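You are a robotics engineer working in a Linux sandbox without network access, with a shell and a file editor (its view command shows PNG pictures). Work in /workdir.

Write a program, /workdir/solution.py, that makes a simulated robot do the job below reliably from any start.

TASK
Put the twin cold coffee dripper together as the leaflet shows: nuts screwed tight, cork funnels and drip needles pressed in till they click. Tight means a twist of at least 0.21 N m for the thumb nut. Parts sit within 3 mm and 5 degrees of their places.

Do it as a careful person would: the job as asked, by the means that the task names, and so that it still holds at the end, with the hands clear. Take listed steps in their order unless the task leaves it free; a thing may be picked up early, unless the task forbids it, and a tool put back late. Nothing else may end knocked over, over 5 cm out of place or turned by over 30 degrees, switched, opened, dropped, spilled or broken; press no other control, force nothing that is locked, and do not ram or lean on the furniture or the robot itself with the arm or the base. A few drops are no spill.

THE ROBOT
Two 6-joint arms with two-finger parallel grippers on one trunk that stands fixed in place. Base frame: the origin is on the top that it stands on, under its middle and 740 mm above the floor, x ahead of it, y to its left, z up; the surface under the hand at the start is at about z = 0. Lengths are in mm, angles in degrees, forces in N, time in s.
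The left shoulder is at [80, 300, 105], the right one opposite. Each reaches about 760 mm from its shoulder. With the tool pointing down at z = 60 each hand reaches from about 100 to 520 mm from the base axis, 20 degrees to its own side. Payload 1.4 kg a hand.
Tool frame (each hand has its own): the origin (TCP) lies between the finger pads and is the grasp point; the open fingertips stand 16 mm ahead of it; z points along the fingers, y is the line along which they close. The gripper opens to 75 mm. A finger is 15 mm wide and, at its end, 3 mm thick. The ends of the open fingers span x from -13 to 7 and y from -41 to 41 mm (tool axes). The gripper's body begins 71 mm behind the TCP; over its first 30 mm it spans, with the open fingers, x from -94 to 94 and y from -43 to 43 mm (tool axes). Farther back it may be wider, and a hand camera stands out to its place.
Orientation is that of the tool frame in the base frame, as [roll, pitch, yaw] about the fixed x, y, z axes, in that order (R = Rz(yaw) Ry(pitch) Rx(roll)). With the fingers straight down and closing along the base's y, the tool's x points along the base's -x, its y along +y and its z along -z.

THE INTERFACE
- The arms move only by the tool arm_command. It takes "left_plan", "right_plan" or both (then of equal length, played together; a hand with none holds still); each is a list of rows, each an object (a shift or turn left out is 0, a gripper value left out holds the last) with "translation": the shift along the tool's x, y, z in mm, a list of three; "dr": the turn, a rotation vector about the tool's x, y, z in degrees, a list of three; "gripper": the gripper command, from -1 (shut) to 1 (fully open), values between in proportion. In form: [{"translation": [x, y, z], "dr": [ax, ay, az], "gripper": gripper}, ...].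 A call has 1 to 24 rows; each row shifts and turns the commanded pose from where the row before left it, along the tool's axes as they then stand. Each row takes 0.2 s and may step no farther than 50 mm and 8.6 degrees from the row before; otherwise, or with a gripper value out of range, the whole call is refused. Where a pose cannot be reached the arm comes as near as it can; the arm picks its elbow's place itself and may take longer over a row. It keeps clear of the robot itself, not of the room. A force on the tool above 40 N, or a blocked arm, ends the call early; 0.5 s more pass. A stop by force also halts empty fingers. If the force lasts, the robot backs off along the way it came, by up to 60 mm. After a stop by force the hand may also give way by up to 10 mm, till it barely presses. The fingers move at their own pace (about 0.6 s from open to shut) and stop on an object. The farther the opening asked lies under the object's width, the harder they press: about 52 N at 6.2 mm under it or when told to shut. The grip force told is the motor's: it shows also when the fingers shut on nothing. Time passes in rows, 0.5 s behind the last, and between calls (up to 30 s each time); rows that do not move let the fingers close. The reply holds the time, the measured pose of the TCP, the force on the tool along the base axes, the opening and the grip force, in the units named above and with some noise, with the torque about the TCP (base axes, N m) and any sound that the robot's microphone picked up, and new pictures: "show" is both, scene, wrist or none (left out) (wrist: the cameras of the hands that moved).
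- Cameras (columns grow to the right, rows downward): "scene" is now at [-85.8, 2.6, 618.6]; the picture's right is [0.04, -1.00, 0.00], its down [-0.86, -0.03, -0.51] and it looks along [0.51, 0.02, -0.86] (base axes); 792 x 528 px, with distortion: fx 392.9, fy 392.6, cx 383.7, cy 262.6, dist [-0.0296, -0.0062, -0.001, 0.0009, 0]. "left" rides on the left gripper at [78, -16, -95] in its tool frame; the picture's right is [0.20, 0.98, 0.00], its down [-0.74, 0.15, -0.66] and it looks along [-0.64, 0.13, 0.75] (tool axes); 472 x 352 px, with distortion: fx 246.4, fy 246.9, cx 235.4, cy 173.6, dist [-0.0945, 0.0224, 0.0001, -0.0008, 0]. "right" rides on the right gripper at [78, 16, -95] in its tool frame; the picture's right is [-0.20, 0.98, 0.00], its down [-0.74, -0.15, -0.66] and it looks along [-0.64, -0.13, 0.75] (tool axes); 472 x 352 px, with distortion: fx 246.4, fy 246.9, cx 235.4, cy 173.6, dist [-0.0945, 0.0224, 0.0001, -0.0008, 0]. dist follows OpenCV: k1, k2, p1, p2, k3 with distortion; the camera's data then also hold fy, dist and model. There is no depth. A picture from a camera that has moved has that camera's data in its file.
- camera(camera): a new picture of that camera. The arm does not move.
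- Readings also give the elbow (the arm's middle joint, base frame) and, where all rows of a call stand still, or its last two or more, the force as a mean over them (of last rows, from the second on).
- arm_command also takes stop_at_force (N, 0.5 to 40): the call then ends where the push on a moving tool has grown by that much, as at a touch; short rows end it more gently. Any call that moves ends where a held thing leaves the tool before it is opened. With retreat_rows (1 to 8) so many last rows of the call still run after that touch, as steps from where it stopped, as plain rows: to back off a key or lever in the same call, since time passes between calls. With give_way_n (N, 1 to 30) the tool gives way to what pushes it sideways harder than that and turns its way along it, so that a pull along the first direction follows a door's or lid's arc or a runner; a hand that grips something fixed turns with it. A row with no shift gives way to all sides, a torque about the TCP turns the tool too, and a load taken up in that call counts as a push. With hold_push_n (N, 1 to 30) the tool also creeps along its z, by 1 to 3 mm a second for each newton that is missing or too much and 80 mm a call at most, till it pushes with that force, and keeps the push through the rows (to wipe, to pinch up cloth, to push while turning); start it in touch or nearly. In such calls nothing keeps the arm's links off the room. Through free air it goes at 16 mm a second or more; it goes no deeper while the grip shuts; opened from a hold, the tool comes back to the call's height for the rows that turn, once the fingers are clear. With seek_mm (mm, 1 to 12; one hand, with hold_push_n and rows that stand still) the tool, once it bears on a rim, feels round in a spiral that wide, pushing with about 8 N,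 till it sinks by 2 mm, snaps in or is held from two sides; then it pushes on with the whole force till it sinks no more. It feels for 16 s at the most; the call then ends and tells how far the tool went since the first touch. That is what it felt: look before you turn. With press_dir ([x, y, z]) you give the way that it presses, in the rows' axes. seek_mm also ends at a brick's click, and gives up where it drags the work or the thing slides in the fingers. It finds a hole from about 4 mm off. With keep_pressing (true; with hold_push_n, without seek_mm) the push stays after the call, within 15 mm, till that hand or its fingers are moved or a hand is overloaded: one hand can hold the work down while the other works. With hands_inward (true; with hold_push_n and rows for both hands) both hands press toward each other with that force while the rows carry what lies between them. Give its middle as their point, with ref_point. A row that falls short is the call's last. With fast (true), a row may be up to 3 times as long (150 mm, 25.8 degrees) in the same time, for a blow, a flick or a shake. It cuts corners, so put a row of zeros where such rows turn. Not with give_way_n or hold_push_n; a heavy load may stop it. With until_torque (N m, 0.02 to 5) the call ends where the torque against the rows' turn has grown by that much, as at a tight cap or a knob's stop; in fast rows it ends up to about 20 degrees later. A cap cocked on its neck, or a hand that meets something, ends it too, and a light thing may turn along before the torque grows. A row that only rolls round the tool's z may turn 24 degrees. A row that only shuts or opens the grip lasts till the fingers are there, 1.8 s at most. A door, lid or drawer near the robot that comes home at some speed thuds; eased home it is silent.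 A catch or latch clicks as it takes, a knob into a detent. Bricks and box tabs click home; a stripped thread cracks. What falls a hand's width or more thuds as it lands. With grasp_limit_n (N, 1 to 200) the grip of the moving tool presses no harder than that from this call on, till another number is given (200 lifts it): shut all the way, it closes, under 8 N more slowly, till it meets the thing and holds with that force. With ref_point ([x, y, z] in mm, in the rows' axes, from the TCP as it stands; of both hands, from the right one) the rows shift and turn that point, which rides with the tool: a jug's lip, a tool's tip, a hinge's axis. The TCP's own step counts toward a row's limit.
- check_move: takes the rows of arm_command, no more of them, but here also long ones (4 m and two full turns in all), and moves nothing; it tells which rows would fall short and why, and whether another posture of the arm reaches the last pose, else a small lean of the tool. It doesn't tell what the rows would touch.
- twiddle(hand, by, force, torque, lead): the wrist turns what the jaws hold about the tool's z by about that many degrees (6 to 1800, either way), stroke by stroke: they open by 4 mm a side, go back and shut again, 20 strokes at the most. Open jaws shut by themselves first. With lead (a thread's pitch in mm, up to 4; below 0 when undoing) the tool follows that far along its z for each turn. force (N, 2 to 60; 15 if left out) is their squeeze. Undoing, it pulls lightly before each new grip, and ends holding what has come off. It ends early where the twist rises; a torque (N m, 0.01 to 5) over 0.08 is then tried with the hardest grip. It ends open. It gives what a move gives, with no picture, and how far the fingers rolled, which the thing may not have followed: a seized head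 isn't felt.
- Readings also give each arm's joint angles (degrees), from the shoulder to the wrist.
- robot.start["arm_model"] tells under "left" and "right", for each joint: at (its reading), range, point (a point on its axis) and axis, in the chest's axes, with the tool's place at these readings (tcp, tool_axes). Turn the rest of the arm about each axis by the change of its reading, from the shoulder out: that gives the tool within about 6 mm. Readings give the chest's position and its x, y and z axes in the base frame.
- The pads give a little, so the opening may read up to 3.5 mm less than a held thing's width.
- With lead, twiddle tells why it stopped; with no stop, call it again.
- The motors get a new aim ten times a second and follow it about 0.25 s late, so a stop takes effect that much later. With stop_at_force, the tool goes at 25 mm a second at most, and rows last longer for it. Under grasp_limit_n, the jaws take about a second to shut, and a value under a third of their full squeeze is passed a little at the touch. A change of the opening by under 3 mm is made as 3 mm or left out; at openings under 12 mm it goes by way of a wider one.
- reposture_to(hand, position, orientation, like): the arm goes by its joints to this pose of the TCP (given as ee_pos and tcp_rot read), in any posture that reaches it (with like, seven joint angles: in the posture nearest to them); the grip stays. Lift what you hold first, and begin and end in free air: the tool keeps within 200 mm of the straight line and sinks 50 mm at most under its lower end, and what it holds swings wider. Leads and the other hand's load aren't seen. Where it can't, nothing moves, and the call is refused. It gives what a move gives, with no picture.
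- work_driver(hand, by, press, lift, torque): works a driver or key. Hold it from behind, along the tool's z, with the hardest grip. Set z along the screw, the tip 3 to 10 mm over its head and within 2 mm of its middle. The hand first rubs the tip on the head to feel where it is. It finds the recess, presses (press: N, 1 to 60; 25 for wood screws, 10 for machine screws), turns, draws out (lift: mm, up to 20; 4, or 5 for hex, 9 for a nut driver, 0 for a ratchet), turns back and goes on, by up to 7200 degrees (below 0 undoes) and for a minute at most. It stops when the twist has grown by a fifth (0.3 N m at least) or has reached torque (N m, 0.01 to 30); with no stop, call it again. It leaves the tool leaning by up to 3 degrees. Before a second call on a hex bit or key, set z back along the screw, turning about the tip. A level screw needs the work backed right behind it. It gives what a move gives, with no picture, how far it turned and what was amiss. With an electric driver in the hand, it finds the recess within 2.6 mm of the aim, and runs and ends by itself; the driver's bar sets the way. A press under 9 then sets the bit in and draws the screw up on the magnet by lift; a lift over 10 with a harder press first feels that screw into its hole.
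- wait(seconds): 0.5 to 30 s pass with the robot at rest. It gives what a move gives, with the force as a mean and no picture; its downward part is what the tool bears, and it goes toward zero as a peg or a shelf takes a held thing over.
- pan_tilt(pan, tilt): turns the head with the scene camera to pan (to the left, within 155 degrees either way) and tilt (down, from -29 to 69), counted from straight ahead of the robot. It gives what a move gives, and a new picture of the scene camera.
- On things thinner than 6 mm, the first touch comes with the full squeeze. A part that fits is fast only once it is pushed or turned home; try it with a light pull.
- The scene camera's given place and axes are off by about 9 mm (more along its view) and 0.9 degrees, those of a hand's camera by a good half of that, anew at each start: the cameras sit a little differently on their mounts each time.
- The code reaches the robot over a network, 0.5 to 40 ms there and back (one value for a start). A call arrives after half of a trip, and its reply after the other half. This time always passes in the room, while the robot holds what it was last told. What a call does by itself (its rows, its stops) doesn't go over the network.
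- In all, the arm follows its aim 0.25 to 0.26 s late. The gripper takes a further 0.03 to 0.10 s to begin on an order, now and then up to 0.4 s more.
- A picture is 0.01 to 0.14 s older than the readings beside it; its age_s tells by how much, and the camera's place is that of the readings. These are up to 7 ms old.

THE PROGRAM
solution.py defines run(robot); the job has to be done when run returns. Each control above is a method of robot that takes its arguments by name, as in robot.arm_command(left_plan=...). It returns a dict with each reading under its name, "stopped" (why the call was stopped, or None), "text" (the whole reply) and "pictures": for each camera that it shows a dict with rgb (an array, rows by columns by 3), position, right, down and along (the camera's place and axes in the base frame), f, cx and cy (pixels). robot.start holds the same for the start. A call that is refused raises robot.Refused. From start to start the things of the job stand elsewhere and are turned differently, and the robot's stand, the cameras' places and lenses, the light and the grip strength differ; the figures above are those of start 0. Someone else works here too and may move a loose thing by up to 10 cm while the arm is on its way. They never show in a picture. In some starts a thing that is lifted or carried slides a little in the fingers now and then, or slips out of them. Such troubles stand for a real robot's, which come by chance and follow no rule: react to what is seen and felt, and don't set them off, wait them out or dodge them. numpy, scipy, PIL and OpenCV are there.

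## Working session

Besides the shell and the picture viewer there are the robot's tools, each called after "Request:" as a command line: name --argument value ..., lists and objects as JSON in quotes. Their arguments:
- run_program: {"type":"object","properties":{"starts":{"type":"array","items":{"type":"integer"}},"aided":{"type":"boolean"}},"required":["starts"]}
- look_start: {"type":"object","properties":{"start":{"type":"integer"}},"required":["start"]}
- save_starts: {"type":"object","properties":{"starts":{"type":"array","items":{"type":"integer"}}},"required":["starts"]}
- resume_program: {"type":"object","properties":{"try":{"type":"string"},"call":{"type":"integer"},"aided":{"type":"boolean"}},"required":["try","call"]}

Start 0 reads:
clock: 0.0
left_ee_pos: [394.8, 296.3, 116.6]
left_tcp_rot: [-179.8, -1.4, -179.8]
left_contact_force: [-0.3, 0.4, 0.3]
left_moment: [0.0, 0.03, -0.02]
left_grip_width: 75.0
left_gripper_force: 0.3
left_joint angles: [0.5, 25.3, 0.0, 75.8, 80.4, 89.8, 0.6]
left_elbow: [193.0, 298.9, 344.1]
right_ee_pos: [397.9, -296.4, 120.8]
right_tcp_rot: [179.6, -1.6, -179.2]
right_contact_force: [0.4, -0.5, -0.4]
right_moment: [0.0, -0.05, 0.02]
right_grip_width: 75.0
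right_gripper_force: 0.1
right_joint angles: [0.5, 26.2, 0.0, 73.5, 81.8, 89.6, -0.3]
right_elbow: [197.3, -299.2, 342.2]
chest position: [-0.1, -0.0, 105.1]
chest axes: [[1.0, 0.0, 0.0], [0.0, 1.0, 0.0], [0.0, 0.0, 1.0]]
head pan, tilt: [2.0, 59.1]
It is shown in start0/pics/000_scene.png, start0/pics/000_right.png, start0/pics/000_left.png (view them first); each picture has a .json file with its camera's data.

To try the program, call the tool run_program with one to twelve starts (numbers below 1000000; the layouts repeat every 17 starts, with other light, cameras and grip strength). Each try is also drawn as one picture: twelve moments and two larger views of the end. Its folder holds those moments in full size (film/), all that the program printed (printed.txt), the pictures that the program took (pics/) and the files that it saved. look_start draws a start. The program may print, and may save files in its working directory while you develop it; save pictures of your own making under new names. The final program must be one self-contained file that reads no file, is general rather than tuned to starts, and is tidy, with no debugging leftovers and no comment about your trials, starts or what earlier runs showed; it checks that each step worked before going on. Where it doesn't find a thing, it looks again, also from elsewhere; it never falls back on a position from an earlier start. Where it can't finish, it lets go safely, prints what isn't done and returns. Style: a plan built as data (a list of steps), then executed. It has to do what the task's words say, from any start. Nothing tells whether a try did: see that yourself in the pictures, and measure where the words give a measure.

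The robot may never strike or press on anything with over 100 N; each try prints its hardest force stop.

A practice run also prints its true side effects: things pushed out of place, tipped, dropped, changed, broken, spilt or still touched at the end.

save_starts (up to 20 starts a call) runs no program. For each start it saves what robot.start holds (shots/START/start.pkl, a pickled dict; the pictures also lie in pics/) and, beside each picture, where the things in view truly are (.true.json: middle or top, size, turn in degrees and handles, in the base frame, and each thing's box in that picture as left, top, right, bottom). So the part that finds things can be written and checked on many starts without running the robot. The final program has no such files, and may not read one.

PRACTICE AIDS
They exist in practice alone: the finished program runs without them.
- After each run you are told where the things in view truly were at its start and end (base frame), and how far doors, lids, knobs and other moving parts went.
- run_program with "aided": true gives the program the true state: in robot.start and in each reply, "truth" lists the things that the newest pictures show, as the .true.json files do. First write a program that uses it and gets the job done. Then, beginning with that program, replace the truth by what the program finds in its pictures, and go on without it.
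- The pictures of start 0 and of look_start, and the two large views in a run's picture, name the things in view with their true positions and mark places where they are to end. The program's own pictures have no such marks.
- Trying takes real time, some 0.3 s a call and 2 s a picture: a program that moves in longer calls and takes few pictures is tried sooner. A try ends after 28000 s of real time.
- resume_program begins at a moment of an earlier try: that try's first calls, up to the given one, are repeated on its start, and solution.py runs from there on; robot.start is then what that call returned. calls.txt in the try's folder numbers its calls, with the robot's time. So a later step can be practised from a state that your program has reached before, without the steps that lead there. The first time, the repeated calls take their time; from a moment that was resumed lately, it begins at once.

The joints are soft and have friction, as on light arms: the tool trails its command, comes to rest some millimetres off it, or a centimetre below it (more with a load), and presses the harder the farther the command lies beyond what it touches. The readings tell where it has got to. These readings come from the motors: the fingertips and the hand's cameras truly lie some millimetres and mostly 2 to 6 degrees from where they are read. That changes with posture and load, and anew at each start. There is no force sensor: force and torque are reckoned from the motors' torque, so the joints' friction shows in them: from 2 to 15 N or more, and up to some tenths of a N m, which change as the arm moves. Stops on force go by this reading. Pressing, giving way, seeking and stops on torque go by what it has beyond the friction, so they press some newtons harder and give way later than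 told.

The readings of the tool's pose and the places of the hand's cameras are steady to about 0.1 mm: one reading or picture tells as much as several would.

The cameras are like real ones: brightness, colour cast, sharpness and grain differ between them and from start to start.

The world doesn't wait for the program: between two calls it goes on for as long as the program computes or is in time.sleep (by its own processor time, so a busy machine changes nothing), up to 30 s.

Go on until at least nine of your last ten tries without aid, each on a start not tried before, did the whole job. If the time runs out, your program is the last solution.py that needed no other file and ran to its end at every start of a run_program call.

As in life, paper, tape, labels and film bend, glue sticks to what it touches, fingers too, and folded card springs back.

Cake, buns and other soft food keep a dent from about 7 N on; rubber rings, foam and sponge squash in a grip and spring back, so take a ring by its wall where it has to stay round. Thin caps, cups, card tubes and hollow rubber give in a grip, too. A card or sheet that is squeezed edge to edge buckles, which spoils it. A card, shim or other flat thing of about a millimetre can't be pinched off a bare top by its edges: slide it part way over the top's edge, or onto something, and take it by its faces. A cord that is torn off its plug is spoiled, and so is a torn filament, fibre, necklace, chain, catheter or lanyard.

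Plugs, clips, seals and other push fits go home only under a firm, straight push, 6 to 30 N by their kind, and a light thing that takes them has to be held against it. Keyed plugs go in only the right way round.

```bash
cd /workdir; ls -laR . | head -50; for f in start0/pics/*.json; do echo $f; cat $f; echo; done; nproc; free -g; python3 -c "import cv2, scipy, numpy; print(cv2.__version__, scipy.__version__, numpy.__version__)"; pip list 2>/dev/null
```

```text
.:
total 16
drwxr-xr-x  4 agent agent 4096 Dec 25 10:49 .
drwxr-xr-x 22 root  root  4096 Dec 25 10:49 ..
drwxr-xr-x  2 agent agent 4096 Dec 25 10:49 pics
drwxr-xr-x  3 agent agent 4096 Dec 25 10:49 start0

./pics:
total 8
drwxr-xr-x 2 agent agent 4096 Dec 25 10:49 .
drwxr-xr-x 4 agent agent 4096 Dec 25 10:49 ..

./start0:
total 12
drwxr-xr-x 3 agent agent 4096 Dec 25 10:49 .
drwxr-xr-x 4 agent agent 4096 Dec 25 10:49 ..
drwxr-xr-x 2 agent agent 4096 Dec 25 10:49 pics

./start0/pics:
total 1068
drwxr-xr-x 2 agent agent   4096 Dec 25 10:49 .
drwxr-xr-x 3 agent agent   4096 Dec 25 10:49 ..
-rw-r--r-- 1 agent agent    273 Jan  1  1970 000_left.json
-rw-r--r-- 1 agent agent 232375 Jan  1  1970 000_left.png
-rw-r--r-- 1 agent agent    274 Jan  1  1970 000_right.json
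-rw-r--r-- 1 agent agent 210954 Jan  1  1970 000_right.png
-rw-r--r-- 1 agent agent    271 Jan  1  1970 000_scene.json
-rw-r--r-- 1 agent agent 623142 Jan  1  1970 000_scene.png
start0/pics/000_left.json
{"position": [318.9, 280.0, 213.9], "right": [-0.2056, 0.9786, 0.0028], "down": [0.755, 0.1568, 0.6368], "along": [0.6227, 0.1331, -0.7711], "f": 246.4, "cx": 235.4, "cy": 173.6, "fy": 246.9, "dist": [-0.0945, 0.0224, 0.0001, -0.0008, 0], "model": "radial", "age_s": 0.034}
start0/pics/000_right.json
{"position": [322.5, -282.2, 217.8], "right": [0.1902, 0.9818, 0.0024], "down": [0.759, -0.1486, 0.634], "along": [0.6227, -0.1188, -0.7734], "f": 246.4, "cx": 235.4, "cy": 173.6, "fy": 246.9, "dist": [-0.0945, 0.0224, 0.0001, -0.0008, 0], "model": "radial", "age_s": 0.027}
start0/pics/000_scene.json
{"position": [-85.8, 2.6, 618.6], "right": [0.0351, -0.9994, 0.0], "down": [-0.8578, -0.0301, -0.5131], "along": [0.5128, 0.018, -0.8583], "f": 392.9, "cx": 383.7, "cy": 262.6, "fy": 392.6, "dist": [-0.0296, -0.0062, -0.001, 0.0009, 0], "model": "radial", "age_s": 0.054}
2
               total        used        free      shared  buff/cache   available
Mem:               3           0           3           0           0           3
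Swap:              0           0           0
4.12.0 1.16.1 2.3.5
```

View /workdir/start0/pics/000_scene.png

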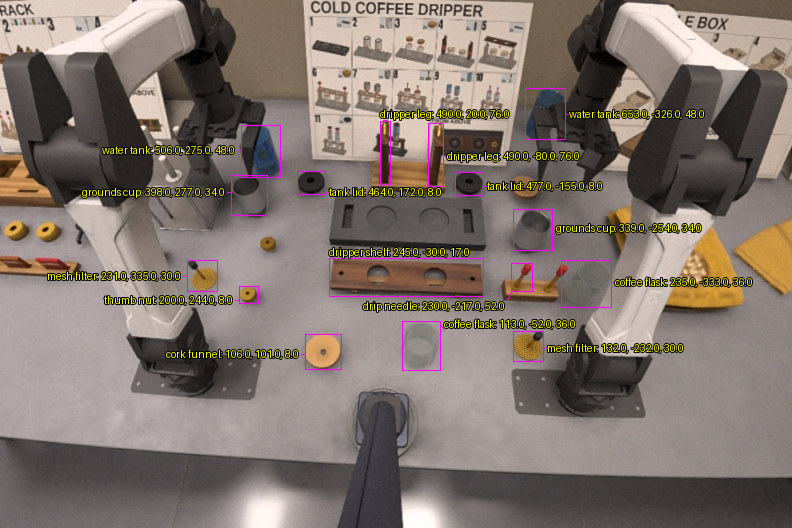

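View /workdir/start0/pics/000_right.png

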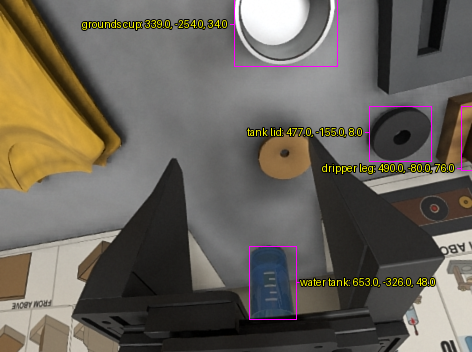

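View /workdir/start0/pics/000_left.png

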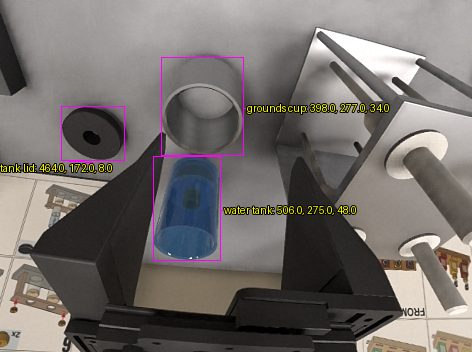

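Request:
save_starts --starts '[0,1,2,3,4,5,6,7,8,9,10,11,12,13,14,15,16]'

```text
shots/0: start.pkl, pics/000_scene.true.json, pics/000_right.true.json, pics/000_left.true.json
shots/1: start.pkl, pics/000_scene.true.json, pics/000_right.true.json, pics/000_left.true.json
shots/2: start.pkl, pics/000_scene.true.json, pics/000_right.true.json, pics/000_left.true.json
shots/3: start.pkl, pics/000_scene.true.json, pics/000_right.true.json, pics/000_left.true.json
shots/4: start.pkl, pics/000_scene.true.json, pics/000_right.true.json, pics/000_left.true.json
shots/5: start.pkl, pics/000_scene.true.json, pics/000_right.true.json, pics/000_left.true.json
shots/6: start.pkl, pics/000_scene.true.json, pics/000_right.true.json, pics/000_left.true.json
shots/7: start.pkl, pics/000_scene.true.json, pics/000_right.true.json, pics/000_left.true.json
shots/8: start.pkl, pics/000_scene.true.json, pics/000_right.true.json, pics/000_left.true.json
shots/9: start.pkl, pics/000_scene.true.json, pics/000_right.true.json, pics/000_left.true.json
shots/10: start.pkl, pics/000_scene.true.json, pics/000_right.true.json, pics/000_left.true.json
shots/11: start.pkl, pics/000_scene.true.json, pics/000_right.true.json, pics/000_left.true.json
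shots/12: start.pkl, pics/000_scene.true.json, pics/000_right.true.json, pics/000_left.true.json
shots/13: start.pkl, pics/000_scene.true.json, pics/000_right.true.json, pics/000_left.true.json
shots/14: start.pkl, pics/000_scene.true.json, pics/000_right.true.json, pics/000_left.true.json
shots/15: start.pkl, pics/000_scene.true.json, pics/000_right.true.json, pics/000_left.true.json
shots/16: start.pkl, pics/000_scene.true.json, pics/000_right.true.json, pics/000_left.true.json
```

```bash
cd /workdir; ls -R shots | head -40; cat shots/0/pics/*scene.true.json
```

```text
shots:
0
1
10
11
12
13
14
15
16
2
3
4
5
6
7
8
9

shots/0:
pics
start.pkl

shots/0/pics:
000_left.json
000_left.png
000_left.true.json
000_right.json
000_right.png
000_right.true.json
000_scene.json
000_scene.png
000_scene.true.json

shots/1:
pics
start.pkl

shots/1/pics:
000_left.json
{"time_s": 0.0, "things": [{"name": "dripper shelf", "centre": [245.0, -30.0, 17.0], "size": [264.0, 58.0, 10.0], "yaw": -90.0, "tilt": 0, "foot_top_z": [12.0, 22.0], "box": [329, 258, 483, 296]}, {"name": "dripper leg", "centre": [490.0, 20.0, 76.0], "size": [16.0, 56.0, 144.0], "yaw": -90.0, "tilt": 0, "foot_top_z": [4.0, 148.0], "box": [380, 121, 390, 184]}, {"name": "coffee flask", "centre": [113.0, -52.0, 36.0], "size": [54.0, 54.0, 72.0], "yaw": -65.0, "tilt": 0, "foot_top_z": [0.0, 72.0], "box": [402, 321, 440, 370]}, {"name": "grounds cup", "centre": [398.0, 277.0, 34.0], "size": [54.0, 54.0, 68.0], "yaw": -13.0, "tilt": 0, "foot_top_z": [0.0, 68.0], "box": [231, 175, 267, 215]}, {"name": "mesh filter", "centre": [231.0, 335.0, 30.0], "size": [46.0, 46.0, 60.0], "yaw": 12.0, "tilt": 0, "foot_top_z": [0.0, 60.0], "box": [187, 260, 217, 291]}, {"name": "water tank", "centre": [506.0, 275.0, 48.0], "size": [56.0, 56.0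, 95.0], "yaw": -175.0, "tilt": 0, "foot_top_z": [0.0, 95.0], "box": [241, 125, 280, 177]}, {"name": "tank lid", "centre": [464.0, 172.0, 8.0], "size": [56.0, 56.0, 16.0], "yaw": 104.0, "tilt": 0, "foot_top_z": [0.0, 16.0], "box": [297, 171, 325, 194]}, {"name": "dripper leg", "centre": [490.0, -80.0, 76.0], "size": [16.0, 56.0, 144.0], "yaw": -90.0, "tilt": 0, "foot_top_z": [4.0, 148.0], "box": [428, 123, 443, 186]}, {"name": "coffee flask", "centre": [235.0, -333.0, 36.0], "size": [54.0, 54.0, 72.0], "yaw": -85.0, "tilt": 0, "foot_top_z": [0.0, 72.0], "box": [561, 260, 611, 307]}, {"name": "grounds cup", "centre": [339.0, -254.0, 34.0], "size": [54.0, 54.0, 68.0], "yaw": -24.0, "tilt": 0, "foot_top_z": [0.0, 68.0], "box": [513, 209, 552, 250]}, {"name": "mesh filter", "centre": [132.0, -232.0, 30.0], "size": [46.0, 46.0, 60.0], "yaw": -8.0, "tilt": 0, "foot_top_z": [0.0, 60.0], "box": [513, 331, 543, 361]}, {"name": "water tank", "centre": [653.0, -326.0, 48.0], "size": [56.0, 56.0, 95.0], "yaw": -99.0, "tilt": 0, "foot_top_z": [0.0, 95.0], "box": [525, 88, 565, 139]}, {"name": "tank lid", "centre": [477.0, -155.0, 8.0], "size": [56.0, 56.0, 16.0], "yaw": -170.0, "tilt": 0, "foot_top_z": [0.0, 16.0], "box": [455, 172, 483, 195]}, {"name": "cork funnel", "centre": [106.0, 101.0, 8.0], "size": [56.0, 56.0, 16.0], "yaw": 166.0, "tilt": 0, "foot_top_z": [0.0, 16.0], "box": [305, 334, 341, 369]}, {"name": "thumb nut", "centre": [200.0, 244.0, 8.0], "size": [28.0, 28.0, 16.0], "yaw": -12.0, "tilt": 0, "foot_top_z": [0.0, 16.0], "box": [239, 286, 258, 303]}, {"name": "drip needle", "centre": [230.0, -217.0, 52.0], "size": [16.0, 16.0, 88.0], "yaw": 90.0, "tilt": 0, "foot_top_z": [8.0, 96.0], "box": [511, 263, 532, 291]}]}
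```

```bash
cd /workdir; python3 -c "
import pickle,json
d=pickle.load(open('shots/0/start.pkl','rb'))
for k,v in d.items():
    if k=='pictures':
        for c,p in v.items(): print(c,{a:(b.shape if a=='rgb' else b) for a,b in p.items()})
    else: print(k,':',v)
"
python3 -c "
from PIL import Image
im=Image.open('shots/0/pics/000_scene.png'); print(im.size)
im.crop((280,0,560,190)).resize((1400,950),Image.LANCZOS).save('/tmp/a.png')
im.resize((1584,1056),Image.LANCZOS).save('/tmp/b.png')
"
```

```text
stopped : None
text : clock: 0.0
left_ee_pos: [394.8, 296.3, 116.6]
left_tcp_rot: [-179.8, -1.4, -179.8]
left_contact_force: [-0.3, 0.4, 0.3]
left_moment: [0.0, 0.03, -0.02]
left_grip_width: 75.0
left_gripper_force: 0.3
left_joint angles: [0.5, 25.3, 0.0, 75.8, 80.4, 89.8, 0.6]
left_elbow: [193.0, 298.9, 344.1]
right_ee_pos: [397.9, -296.4, 120.8]
right_tcp_rot: [179.6, -1.6, -179.2]
right_contact_force: [0.4, -0.5, -0.4]
right_moment: [0.0, -0.05, 0.02]
right_grip_width: 75.0
right_gripper_force: 0.1
right_joint angles: [0.5, 26.2, 0.0, 73.5, 81.8, 89.6, -0.3]
right_elbow: [197.3, -299.2, 342.2]
chest position: [-0.1, -0.0, 105.1]
chest axes: [[1.0, 0.0, 0.0], [0.0, 1.0, 0.0], [0.0, 0.0, 1.0]]
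head pan, tilt: [2.0, 59.1]
clock : 0.0
left_ee_pos : [394.8, 296.3, 116.6]
left_tcp_rot : [-179.8, -1.4, -179.8]
left_contact_force : [-0.3, 0.4, 0.3]
left_moment : [0.0, 0.03, -0.02]
left_grip_width : 75.0
left_gripper_force : 0.3
left_joint angles : [0.5, 25.3, 0.0, 75.8, 80.4, 89.8, 0.6]
left_elbow : [193.0, 298.9, 344.1]
right_ee_pos : [397.9, -296.4, 120.8]
right_tcp_rot : [179.6, -1.6, -179.2]
right_contact_force : [0.4, -0.5, -0.4]
right_moment : [0.0, -0.05, 0.02]
right_grip_width : 75.0
right_gripper_force : 0.1
right_joint angles : [0.5, 26.2, 0.0, 73.5, 81.8, 89.6, -0.3]
right_elbow : [197.3, -299.2, 342.2]
chest position : [-0.1, -0.0, 105.1]
chest axes : [[1.0, 0.0, 0.0], [0.0, 1.0, 0.0], [0.0, 0.0, 1.0]]
head pan, tilt : [2.0, 59.1]
scene {'position': array([-85.8,   2.6, 618.6]), 'right': array([ 0.0351, -0.9994,  0.    ]), 'down': array([-0.8578, -0.0301, -0.5131]), 'along': array([ 0.5128,  0.018 , -0.8583]), 'f': 392.9, 'cx': 383.7, 'cy': 262.6, 'fy': 392.6, 'dist': array([-0.0296, -0.0062, -0.001 ,  0.0009,  0.    ]), 'model': 'radial', 'age_s': 0.054, 'rgb': (528, 792, 3)}
right {'position': array([ 322.5, -282.2,  217.8]), 'right': array([0.1902, 0.9818, 0.0024]), 'down': array([ 0.759 , -0.1486,  0.634 ]), 'along': array([ 0.6227, -0.1188, -0.7734]), 'f': 246.4, 'cx': 235.4, 'cy': 173.6, 'fy': 246.9, 'dist': array([-0.0945,  0.0224,  0.0001, -0.0008,  0.    ]), 'model': 'radial', 'age_s': 0.027, 'rgb': (352, 472, 3)}
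left {'position': array([318.9, 280. , 213.9]), 'right': array([-0.2056,  0.9786,  0.0028]), 'down': array([0.755 , 0.1568, 0.6368]), 'along': array([ 0.6227,  0.1331, -0.7711]), 'f': 246.4, 'cx': 235.4, 'cy': 173.6, 'fy': 246.9, 'dist': array([-0.0945,  0.0224,  0.0001, -0.0008,  0.    ]), 'model': 'radial', 'age_s': 0.034, 'rgb': (352, 472, 3)}
arm_model : {'left': {'at': [0.46, 25.27, 0.0, 75.78, 80.36, 89.77, 0.64], 'range': [[-148.0, 173.0], [-88.0, 118.0], [0.0, 0.0], [2.0, 175.0], [-88.0, 88.0], [2.0, 178.0], [-118.0, 118.0]], 'point': [[60.0, 300.0, -40.9], [80.0, 299.8, 0.0], [80.0, 299.8, 0.0], [192.7, 298.9, 238.8], [444.6, 296.9, 250.7], [482.3, 296.6, 175.8], [442.0, 296.8, 141.4]], 'axis': [[0.0, 0.0, -1.0], [0.008, 1.0, 0.0], [0.0, 0.0, 0.0], [0.008, 1.0, 0.0], [0.008, 1.0, 0.0], [0.9997, -0.008, -0.0245], [0.0245, 0.0039, 0.9997]], 'slides': [False, False, False, False, False, False, False], 'tcp': [394.8, 296.2, 11.6], 'tool_axes': [[-0.9997, -0.0033, 0.0245], [-0.0034, 1.0, -0.0038], [-0.0245, -0.0039, -0.9997]]}, 'right': {'at': [0.47, 26.21, 0.0, 73.5, 81.84, 89.59, -0.3], 'range': [[-148.0, 173.0], [-88.0, 118.0], [0.0, 0.0], [2.0, 175.0], [-88.0, 88.0], [2.0, 178.0], [-118.0, 118.0]], 'point': [[60.0, -300.0, -40.9], [80.0, -299.8, 0.0], [80.0, -299.8, 0.0], [196.6, -298.9, 236.9], [448.2, -296.8, 254.7], [485.7, -296.5, 179.7], [445.2, -296.6, 145.5]], 'axis': [[0.0, 0.0, 1.0], [-0.0082, 1.0, 0.0], [0.0, 0.0, 0.0], [-0.0082, 1.0, 0.0], [-0.0082, 1.0, 0.0], [-0.9996, -0.0081, 0.0271], [-0.0272, 0.0069, -0.9996]], 'slides': [False, False, False, False, False, False, False], 'tcp': [397.7, -296.3, 15.7], 'tool_axes': [[-0.9995, -0.0133, 0.0271], [-0.0131, 0.9999, 0.0072], [-0.0272, 0.0069, -0.9996]]}}
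(792, 528)
```

View /tmp/a.png

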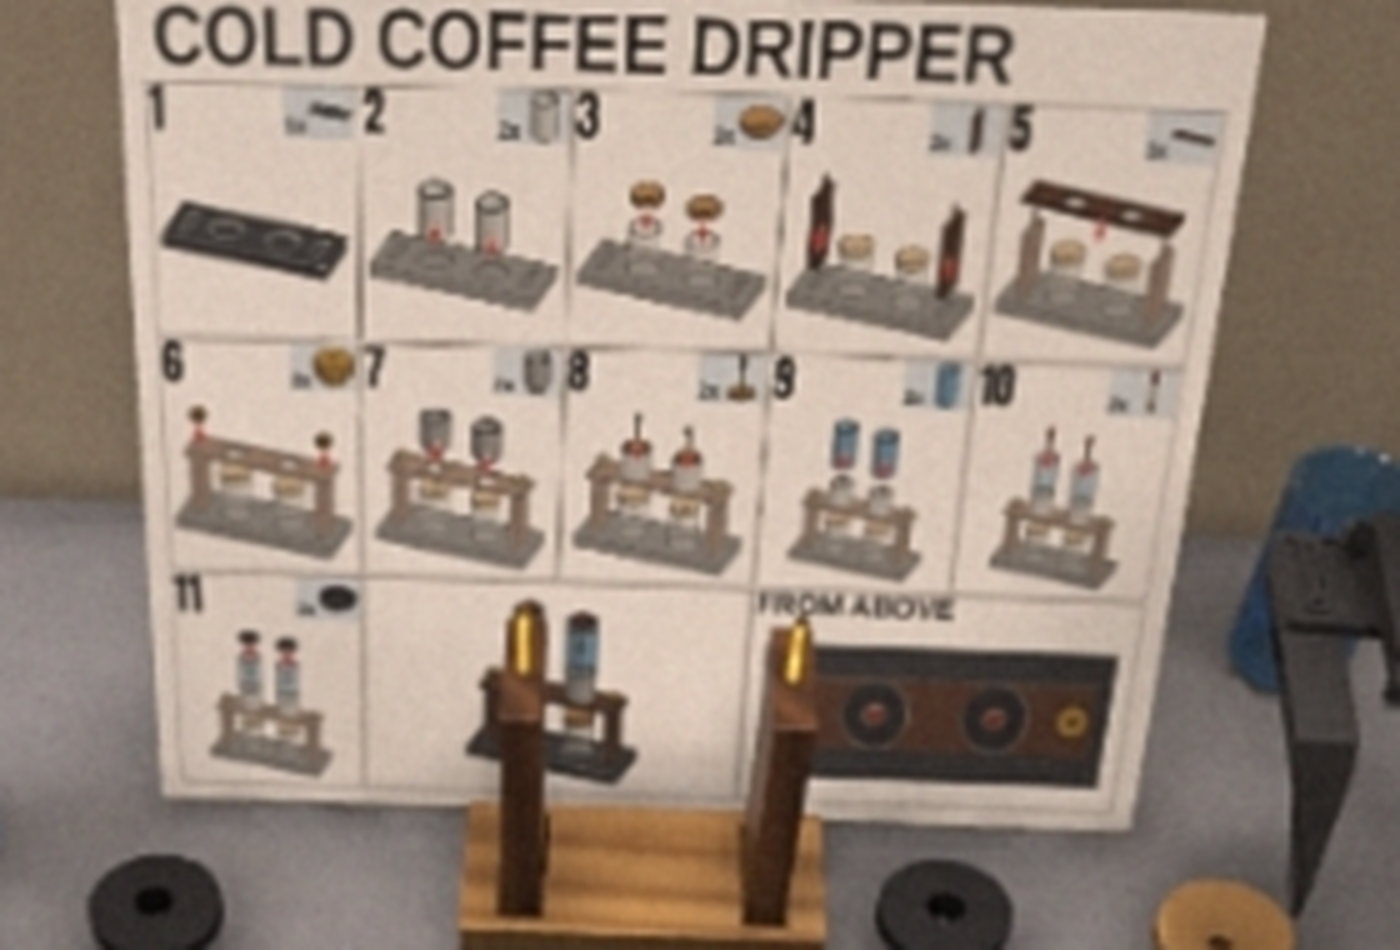

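View /tmp/b.png

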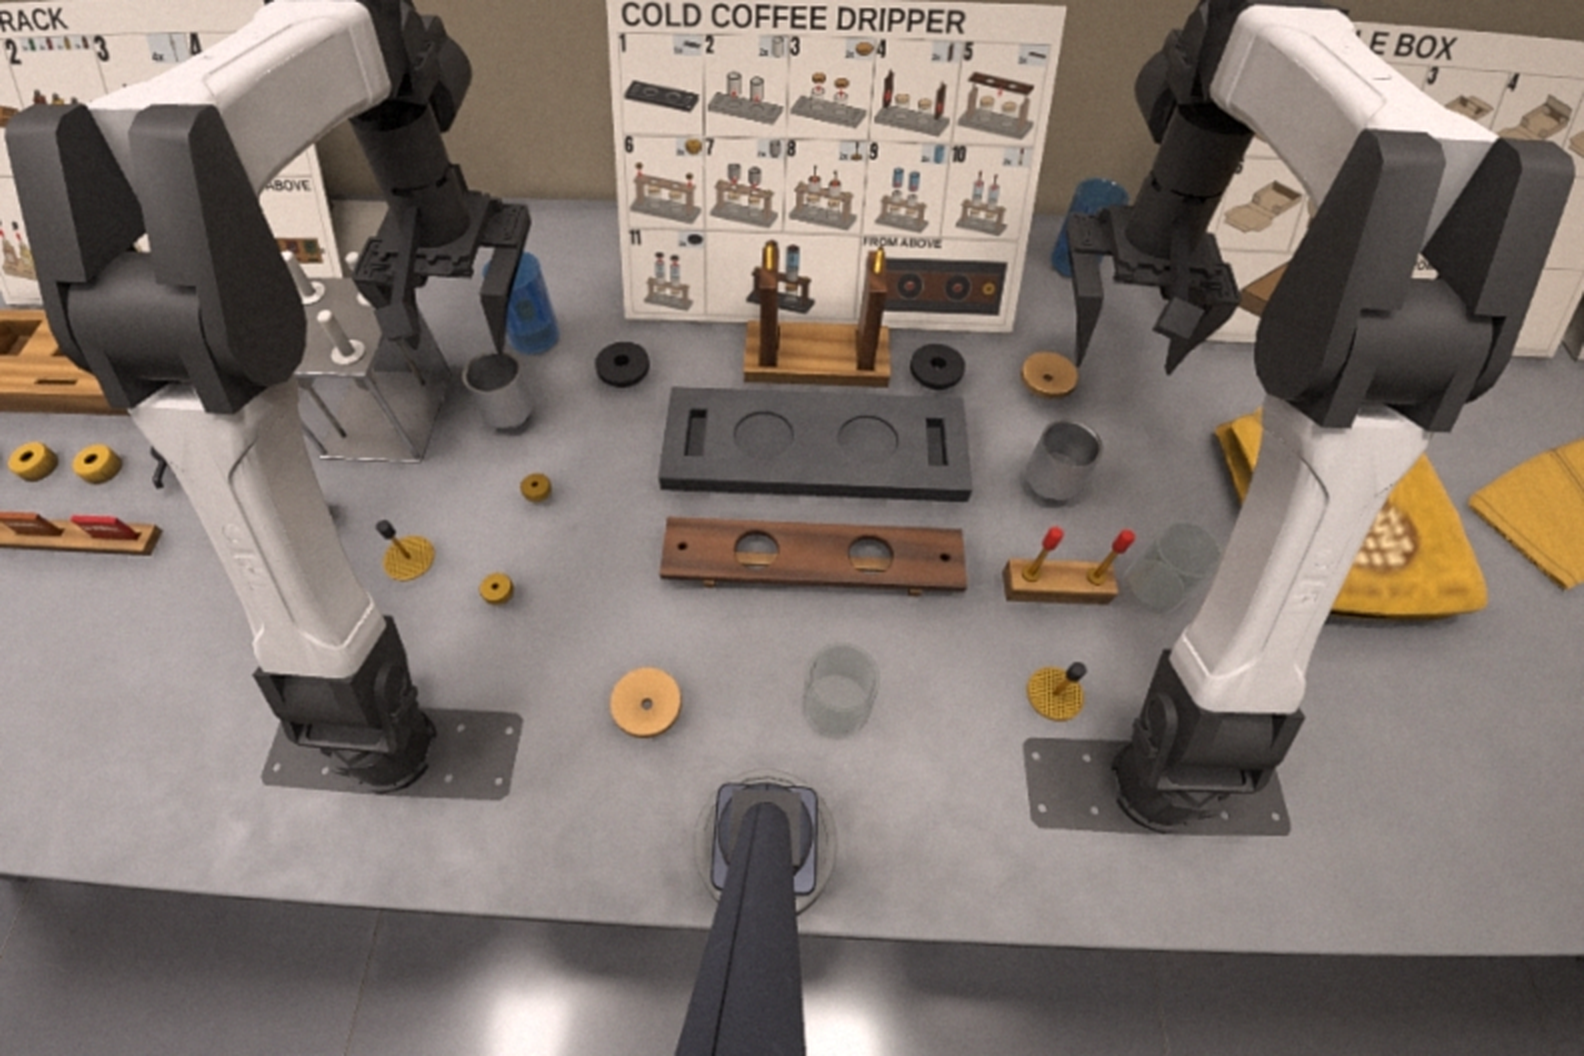

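```bash
cd /workdir; python3 -c "
from PIL import Image
for k,ss in enumerate([[1,2,3,4],[5,6,7,8],[9,10,11,12],[13,14,15,16]]):
    M=Image.new('RGB',(1584,1056))
    for i,s in enumerate(ss):
        M.paste(Image.open(f'shots/{s}/pics/000_scene.png'),((i%2)*792,(i//2)*528))
    M.save(f'/tmp/m{k}.png')
"
python3 -c "
import json
for s in range(17):
    T={}
    for c in ['scene','left','right']:
        for t in json.load(open(f'shots/{s}/pics/000_{c}.true.json'))['things']:
            T[(t['name'],tuple(t['centre']))]=t
    print(s,len(T),' '.join(f\"{n.split()[-1]}({c[0]:.0f},{c[1]:.0f}\"+(f\",{t['yaw']:.0f}\" if n.split()[-1] in('leg','shelf','needle','base') else '')+')' for (n,c),t in sorted(T.items())))
"
```

```text
0 16 flask(113,-52) flask(235,-333) funnel(106,101) needle(230,-217,90) leg(490,-80,-90) leg(490,20,-90) shelf(245,-30,-90) cup(339,-254) cup(398,277) filter(132,-232) filter(231,335) lid(464,172) lid(477,-155) nut(200,244) tank(506,275) tank(653,-326)
1 16 flask(131,-148) flask(147,184) funnel(284,276) funnel(619,-220) needle(230,-117,90) leg(490,20,-90) leg(490,120,-90) shelf(245,70,-90) cup(316,-143) cup(475,242) filter(391,309) filter(425,-168) lid(291,-237) nut(199,304) tank(473,-77) tank(492,355)
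2 16 flask(132,145) flask(673,-226) funnel(166,247) needle(230,-117,90) leg(490,20,-90) leg(490,120,-90) shelf(245,70,-90) cup(480,-226) cup(560,452) filter(481,207) filter(576,-207) lid(273,300) lid(372,-126) nut(455,301) tank(289,406) tank(334,-258)
3 16 flask(314,-58) flask(464,511) funnel(193,475) funnel(392,58) needle(230,83,90) leg(490,220,-90) leg(490,320,-90) shelf(245,270,-90) cup(407,-22) cup(537,651) filter(141,-57) filter(361,496) lid(484,407) lid(610,-41) tank(485,17) tank(549,530)
4 16 flask(167,-215) flask(274,268) funnel(147,57) needle(230,-267,90) leg(490,-130,-90) leg(490,-30,-90) shelf(245,-80,-90) cup(380,-333) cup(497,208) filter(482,76) filter(668,-372) lid(389,198) lid(482,-277) nut(148,136) tank(479,-393) tank(660,225)
5 16 flask(131,473) flask(359,-44) funnel(275,566) needle(230,83,90) leg(490,220,-90) leg(490,320,-90) shelf(245,270,-90) cup(317,470) cup(387,54) filter(299,46) filter(567,651) lid(406,470) lid(480,44) nut(489,483) tank(486,585) tank(588,-4)
6 16 flask(103,-520) flask(292,150) funnel(145,115) needle(230,-417,90) leg(490,-280,-90) leg(490,-180,-90) shelf(245,-230,-90) cup(287,54) cup(463,-528) filter(122,-179) filter(488,-447) lid(436,-18) lid(487,-371) nut(157,-28) tank(461,97) tank(633,-538)
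7 16 flask(111,459) flask(310,-138) funnel(363,374) needle(230,-17,90) leg(490,120,-90) leg(490,220,-90) shelf(245,170,-90) cup(160,-147) cup(402,452) filter(467,-51) filter(487,507) lid(248,519) lid(475,33) nut(157,307) tank(540,-157) tank(610,484)
8 16 flask(320,-175) flask(494,335) funnel(488,-245) needle(230,-117,90) leg(490,20,-90) leg(490,120,-90) shelf(245,70,-90) cup(159,2) cup(478,220) filter(625,-208) lid(445,-148) lid(607,354) nut(66,131) nut(172,68) tank(73,-97) tank(340,349)
9 16 flask(313,47) flask(485,500) funnel(325,473) needle(230,83,90) leg(490,220,-90) leg(490,320,-90) shelf(245,270,-90) cup(130,560) cup(587,3) filter(472,146) filter(490,402) lid(464,66) lid(628,606) nut(218,483) tank(337,571) tank(494,-27)
10 16 flask(260,315) flask(292,-273) funnel(151,-7) needle(230,-167,90) leg(490,-30,-90) leg(490,70,-90) shelf(245,20,-90) cup(348,271) cup(382,-276) filter(131,164) filter(165,-211) lid(491,266) lid(639,-257) nut(186,318) tank(498,-263) tank(609,327)
11 16 flask(279,182) flask(463,-242) funnel(117,117) needle(230,-217,90) leg(490,-80,-90) leg(490,20,-90) shelf(245,-30,-90) cup(49,-126) cup(477,263) filter(117,0) filter(157,-202) lid(390,-329) lid(479,155) nut(412,285) tank(248,361) tank(519,-340)
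12 16 flask(400,-132) flask(532,351) funnel(161,258) needle(230,-117,90) leg(490,20,-90) leg(490,120,-90) shelf(245,70,-90) cup(207,459) cup(508,-236) filter(106,-88) filter(406,339) lid(159,-193) lid(481,196) nut(158,170) tank(414,-224) tank(568,444)
13 16 flask(100,83) flask(191,646) funnel(78,484) needle(230,83,90) leg(490,220,-90) leg(490,320,-90) shelf(245,270,-90) cup(136,177) cup(421,526) filter(296,523) filter(385,53) lid(480,399) lid(505,-26) nut(156,384) tank(513,605) tank(607,-58)
14 16 flask(321,595) flask(364,56) funnel(75,496) needle(230,83,90) leg(490,220,-90) leg(490,320,-90) shelf(245,270,-90) cup(343,-46) cup(472,596) filter(253,502) filter(489,141) lid(149,-10) lid(409,469) nut(308,456) tank(451,63) tank(588,541)
15 16 flask(54,100) flask(185,427) funnel(452,442) needle(230,-17,90) leg(490,120,-90) leg(490,220,-90) shelf(245,170,-90) cup(368,-137) cup(514,551) filter(266,544) filter(479,-15) lid(352,-40) lid(548,437) nut(166,264) tank(304,373) tank(553,-165)
16 16 flask(134,-31) flask(279,643) funnel(309,551) needle(230,83,90) leg(490,220,-90) leg(490,320,-90) shelf(245,270,-90) cup(119,487) cup(372,64) filter(236,-35) filter(396,480) lid(476,147) lid(500,586) nut(411,550) tank(481,470) tank(579,-7)
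```

View /tmp/m0.png

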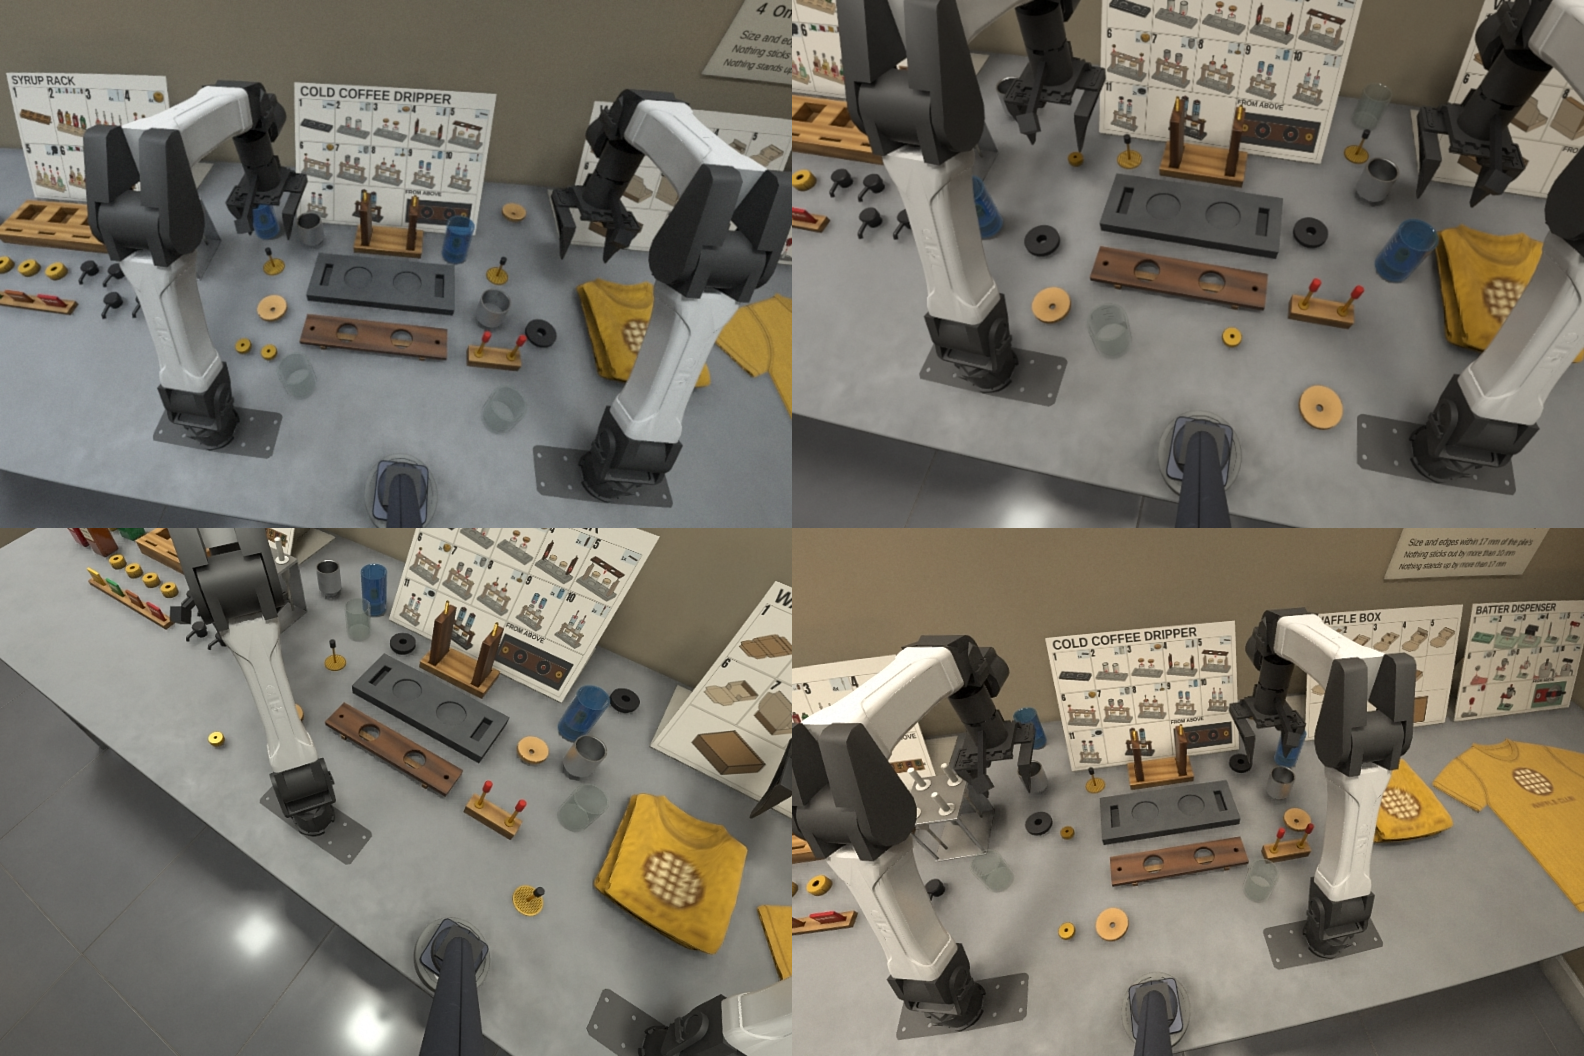

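View /tmp/m1.png

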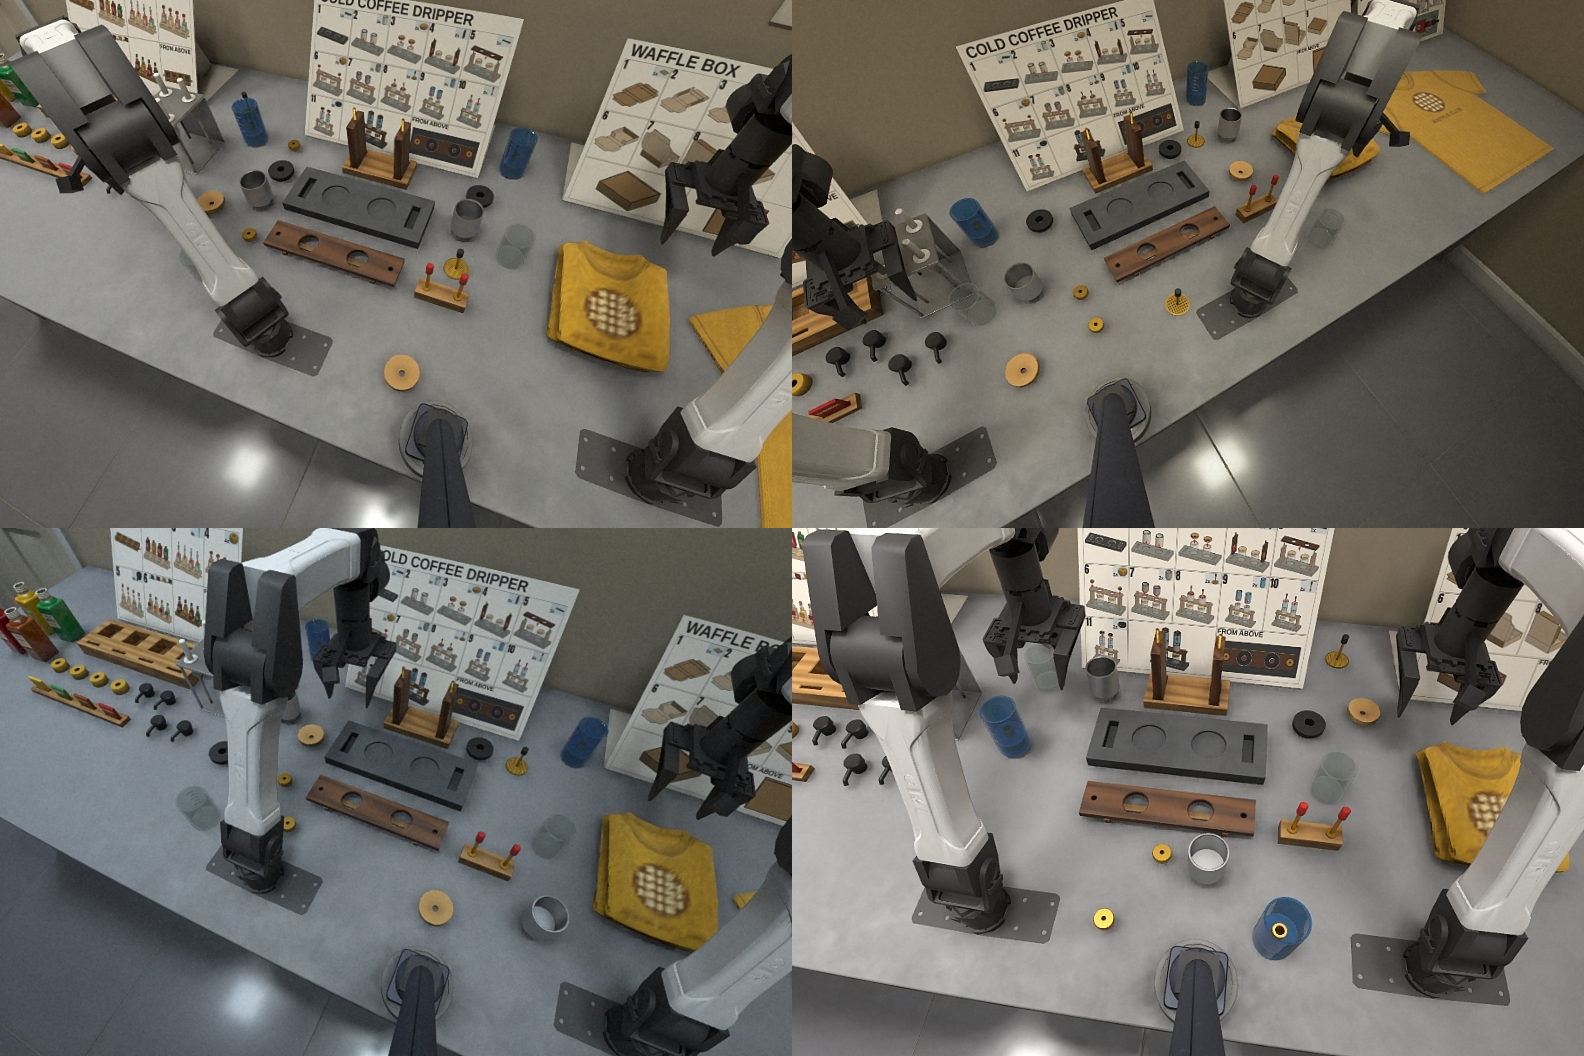

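```bash
mkdir -p /workdir/dev; cd /workdir; cat > dev/kin.py <<'EOF'
import numpy as np
from scipy.spatial.transform import Rotation as Rot
def rpy(a): return Rot.from_euler('xyz',a,degrees=True).as_matrix()
def torpy(R): return Rot.from_matrix(R).as_euler('xyz',degrees=True)
class Kin:
    def __init__(s,m,chest):
        idx=[0,1,3,4,5,6]
        s.at=np.array(m['at'])[idx]; s.rng=np.array(m['range'])[idx]
        s.pt=np.array(m['point'])[idx]+chest; s.ax=np.array(m['axis'])[idx]; s.ax/=np.linalg.norm(s.ax,axis=1)[:,None]
        s.tcp=np.array(m['tcp'])+chest; s.R0=Rot.from_matrix(np.array(m['tool_axes']).T).as_matrix()
    def fk(s,q):
        R=np.eye(3);t=np.zeros(3);P=[];A=[]
        for i in range(6):
            P.append(R@s.pt[i]+t);A.append(R@s.ax[i])
            Ri=Rot.from_rotvec(s.ax[i]*np.radians(q[i]-s.at[i])).as_matrix()
            t=t+R@(s.pt[i]-Ri@s.pt[i]);R=R@Ri
        return R@s.tcp+t,R@s.R0,np.array(P),np.array(A)
    def ik(s,p,R,q0=None):
        q=np.array(s.at if q0 is None else q0,float)
        for it in range(100):
            pp,RR,P,A=s.fk(q)
            e=np.r_[p-pp,200*Rot.from_matrix(R@RR.T).as_rotvec()]
            if np.linalg.norm(e)<0.01: break
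            J=np.c_[np.cross(A,pp-P),200*A].T
            dq=np.degrees(np.linalg.solve(J.T@J+25*np.eye(6),J.T@e))
            dq*=min(1,20/np.abs(dq).max())
            q=np.clip(q+dq,s.rng[:,0],s.rng[:,1])
        return q,np.linalg.norm(e)
EOF
python3 - <<'EOF'
import sys; sys.path.insert(0,'dev')
from kin import *
import pickle
d=pickle.load(open('shots/0/start.pkl','rb'))
np.set_printoptions(precision=2,suppress=True,linewidth=200)
for h in ['left','right']:
    k=Kin(d['arm_model'][h],np.array(d['chest position']))
    for q in ([0,0,90,90,90,0],[0,0,90,0,90,0],[0,0,0,0,90,0],[0,90,0,0,90,0]):
        p,R,P,A=k.fk(q); print(h,q,p,'\n',np.c_[P,A],'\n',R)
        if h=='right': break
EOF
```

```text
left [0, 0, 90, 90, 90, 0] [280.94 300.04 188.87] 
 [[ 59.9  300.    64.2    0.     0.    -1.  ]
 [ 79.9  299.96 105.1   -0.     1.     0.  ]
 [ 79.88 299.96 369.16  -0.     1.     0.  ]
 [324.84 299.98 429.12  -0.     1.     0.  ]
 [364.37 299.99 355.17   1.     0.     0.  ]
 [324.93 300.01 319.79  -0.     0.     1.  ]] 
 [[-1. -0.  0.]
 [-0.  1. -0.]
 [-0. -0. -1.]]
left [0, 0, 90, 0, 90, 0] [565.09 300.05 385.22] 
 [[ 59.9  300.    64.2    0.     0.    -1.  ]
 [ 79.9  299.96 105.1   -0.     1.     0.  ]
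 [ 79.88 299.96 369.16  -0.     1.     0.  ]
 [324.84 299.98 429.12  -0.     1.     0.  ]
 [398.79 299.99 468.65  -0.    -0.     1.  ]
 [434.17 300.01 429.21  -1.     0.    -0.  ]] 
 [[ 0.  0.  1.]
 [-0.  1. -0.]
 [-1. -0.  0.]]
left [0, 0, 0, 0, 90, 0] [ 63.81 300.04 854.37] 
 [[ 59.9  300.    64.2    0.     0.    -1.  ]
 [ 79.9  299.96 105.1   -0.     1.     0.  ]
 [ 79.88 299.96 369.16  -0.     1.     0.  ]
 [ 19.92 299.98 614.12  -0.     1.     0.  ]
 [-19.61 299.98 688.07  -1.    -0.    -0.  ]
 [ 19.83 300.   723.45   0.     0.    -1.  ]] 
 [[ 1.  0. -0.]
 [-0.  1. -0.]
 [ 0.  0.  1.]]
left [0, 90, 0, 0, 90, 0] [829.17 300.06 121.19] 
 [[ 59.9  300.    64.2    0.     0.    -1.  ]
 [ 79.9  299.96 105.1   -0.     1.     0.  ]
 [343.96 299.97 105.12  -0.     1.    -0.  ]
 [588.92 299.99 165.08  -0.     1.    -0.  ]
 [662.87 300.   204.62  -0.    -0.     1.  ]
 [698.25 300.02 165.17  -1.     0.    -0.  ]] 
 [[ 0.  0.  1.]
 [-0.  1. -0.]
 [-1. -0.  0.]]
right [0, 0, 90, 90, 90, 0] [ 280.88 -300.03  188.84] 
 [[  59.9  -300.     64.2     0.      0.      1.  ]
 [  79.9  -299.96  105.1     0.      1.      0.  ]
 [  79.89 -300.02  369.14    0.      1.     -0.  ]
 [ 324.89 -299.98  429.12    0.      1.     -0.  ]
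 [ 364.4  -299.99  355.17   -1.      0.      0.  ]
 [ 324.84 -300.01  319.88   -0.     -0.     -1.  ]] 
 [[-1.  0. -0.]
 [ 0.  1. -0.]
 [ 0. -0. -1.]]
```

```bash
cd /workdir; cat > dev/probe_base.py <<'EOF'
import numpy as np, pickle, time, cv2
from scipy.spatial.transform import Rotation as Rot
def rpy(a): return Rot.from_euler('xyz',a,degrees=True).as_matrix()
def torpy(R): return Rot.from_matrix(R).as_euler('xyz',degrees=True)
def tool(az,lean,roll=0):
    return (Rot.from_euler('z',az,degrees=True)*Rot.from_euler('y',180-lean,degrees=True)*Rot.from_euler('z',roll,degrees=True)).as_matrix()
class Log:
    def __init__(s,r): s.r=r; s.log=[('start',{},r.start)]; s.start=r.start; s.Refused=r.Refused; s.last=r.start
    def __getattr__(s,n):
        def f(**k):
            o=getattr(s.r,n)(**k); s.log.append((n,k,o))
            if 'left_ee_pos' in o: s.last=o
            return o
        return f
    def save(s): pickle.dump(s.log,open('log.pkl','wb'))
def pose(o,h): return np.array(o[h+'_ee_pos']),rpy(o[h+'_tcp_rot'])
def rows(p0,R0,p1,R1,step=40,ang=8):
    rv=Rot.from_matrix(R0.T@R1).as_rotvec()
    n=int(max(1,np.ceil(np.linalg.norm(p1-p0)/step),np.ceil(np.degrees(np.linalg.norm(rv))/ang)))
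    out=[];R=R0
    for i in range(n):
        out.append(dict(translation=list(R.T@(p1-p0)/n),dr=list(np.degrees(rv/n))));R=R@Rot.from_rotvec(rv/n).as_matrix()
    return out
EOF
cat dev/probe_base.py > solution.py; cat >> solution.py <<'EOF'
def run(robot):
    r=Log(robot)
    def pr(t,o,h='left'): print(t,o['clock'],o[h+'_ee_pos'],o[h+'_tcp_rot'],o[h+'_contact_force'],o[h+'_joint angles'],o['stopped'])
    try:
        import os,sys; print(os.getcwd(),os.cpu_count(),sys.version); print([a for a in dir(robot) if a[0]!='_'])
        print(robot.start.get('truth'))
        for i in range(3):
            o=r.arm_command(left_plan=[dict(translation=[0,0,0])]*2); pr('zero',o)
        print(o['text'])
        for d in ([0,0,-40],[0,0,1],[0,0,1],[0,0,1],[0,0,1],[0,0,1],[0,0,1],[0,0,1],[0,0,1],[0,0,-8],[0,1,0],[0,1,0],[0,1,0],[0,1,0],[0,1,0],[0,-5,0],[1,0,0],[1,0,0],[1,0,0],[1,0,0],[1,0,0]):
            o=r.arm_command(left_plan=[dict(translation=d)]); pr(d,o)
        o=r.wait(seconds=2); pr('wait',o); print(o['text'])
        o=r.check_move(left_plan=[dict(translation=[0,0,-200])]); print(o)
        o=r.reposture_to(hand='right',position=[300,-450,300],orientation=list(torpy(tool(-30,60)))); pr('rep',o,'right'); print(o['text'])
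        for p,az,lean in [([380,120,300],-30,90),([520,60,270],-25,110),([540,60,190],-25,110),([400,30,200],-40,40),([250,30,130],-50,30),([300,100,90],-40,50),([150,200,100],-50,0),([420,230,150],-10,20)]:
            try:
                o=r.reposture_to(hand='left',position=p,orientation=list(torpy(tool(az,lean)))); print(p,torpy(tool(az,lean))); pr('rep',o)
                o=r.arm_command(left_plan=[dict(translation=[0,0,0])]*2,show='wrist'); pr('zero',o)
            except robot.Refused as e: print('refused',e)
        print(o['text']); print(o.get('truth'))
        o=r.reposture_to(hand='left',position=[300,450,300],orientation=list(torpy(tool(30,60))))
        o=r.pan_tilt(pan=0,tilt=55); print(o['text']); print(o.get('truth'))
        o=r.camera(camera='scene'); print(o['text'],o.keys())
    finally: r.save()
EOF
```

```text
(no output)
```

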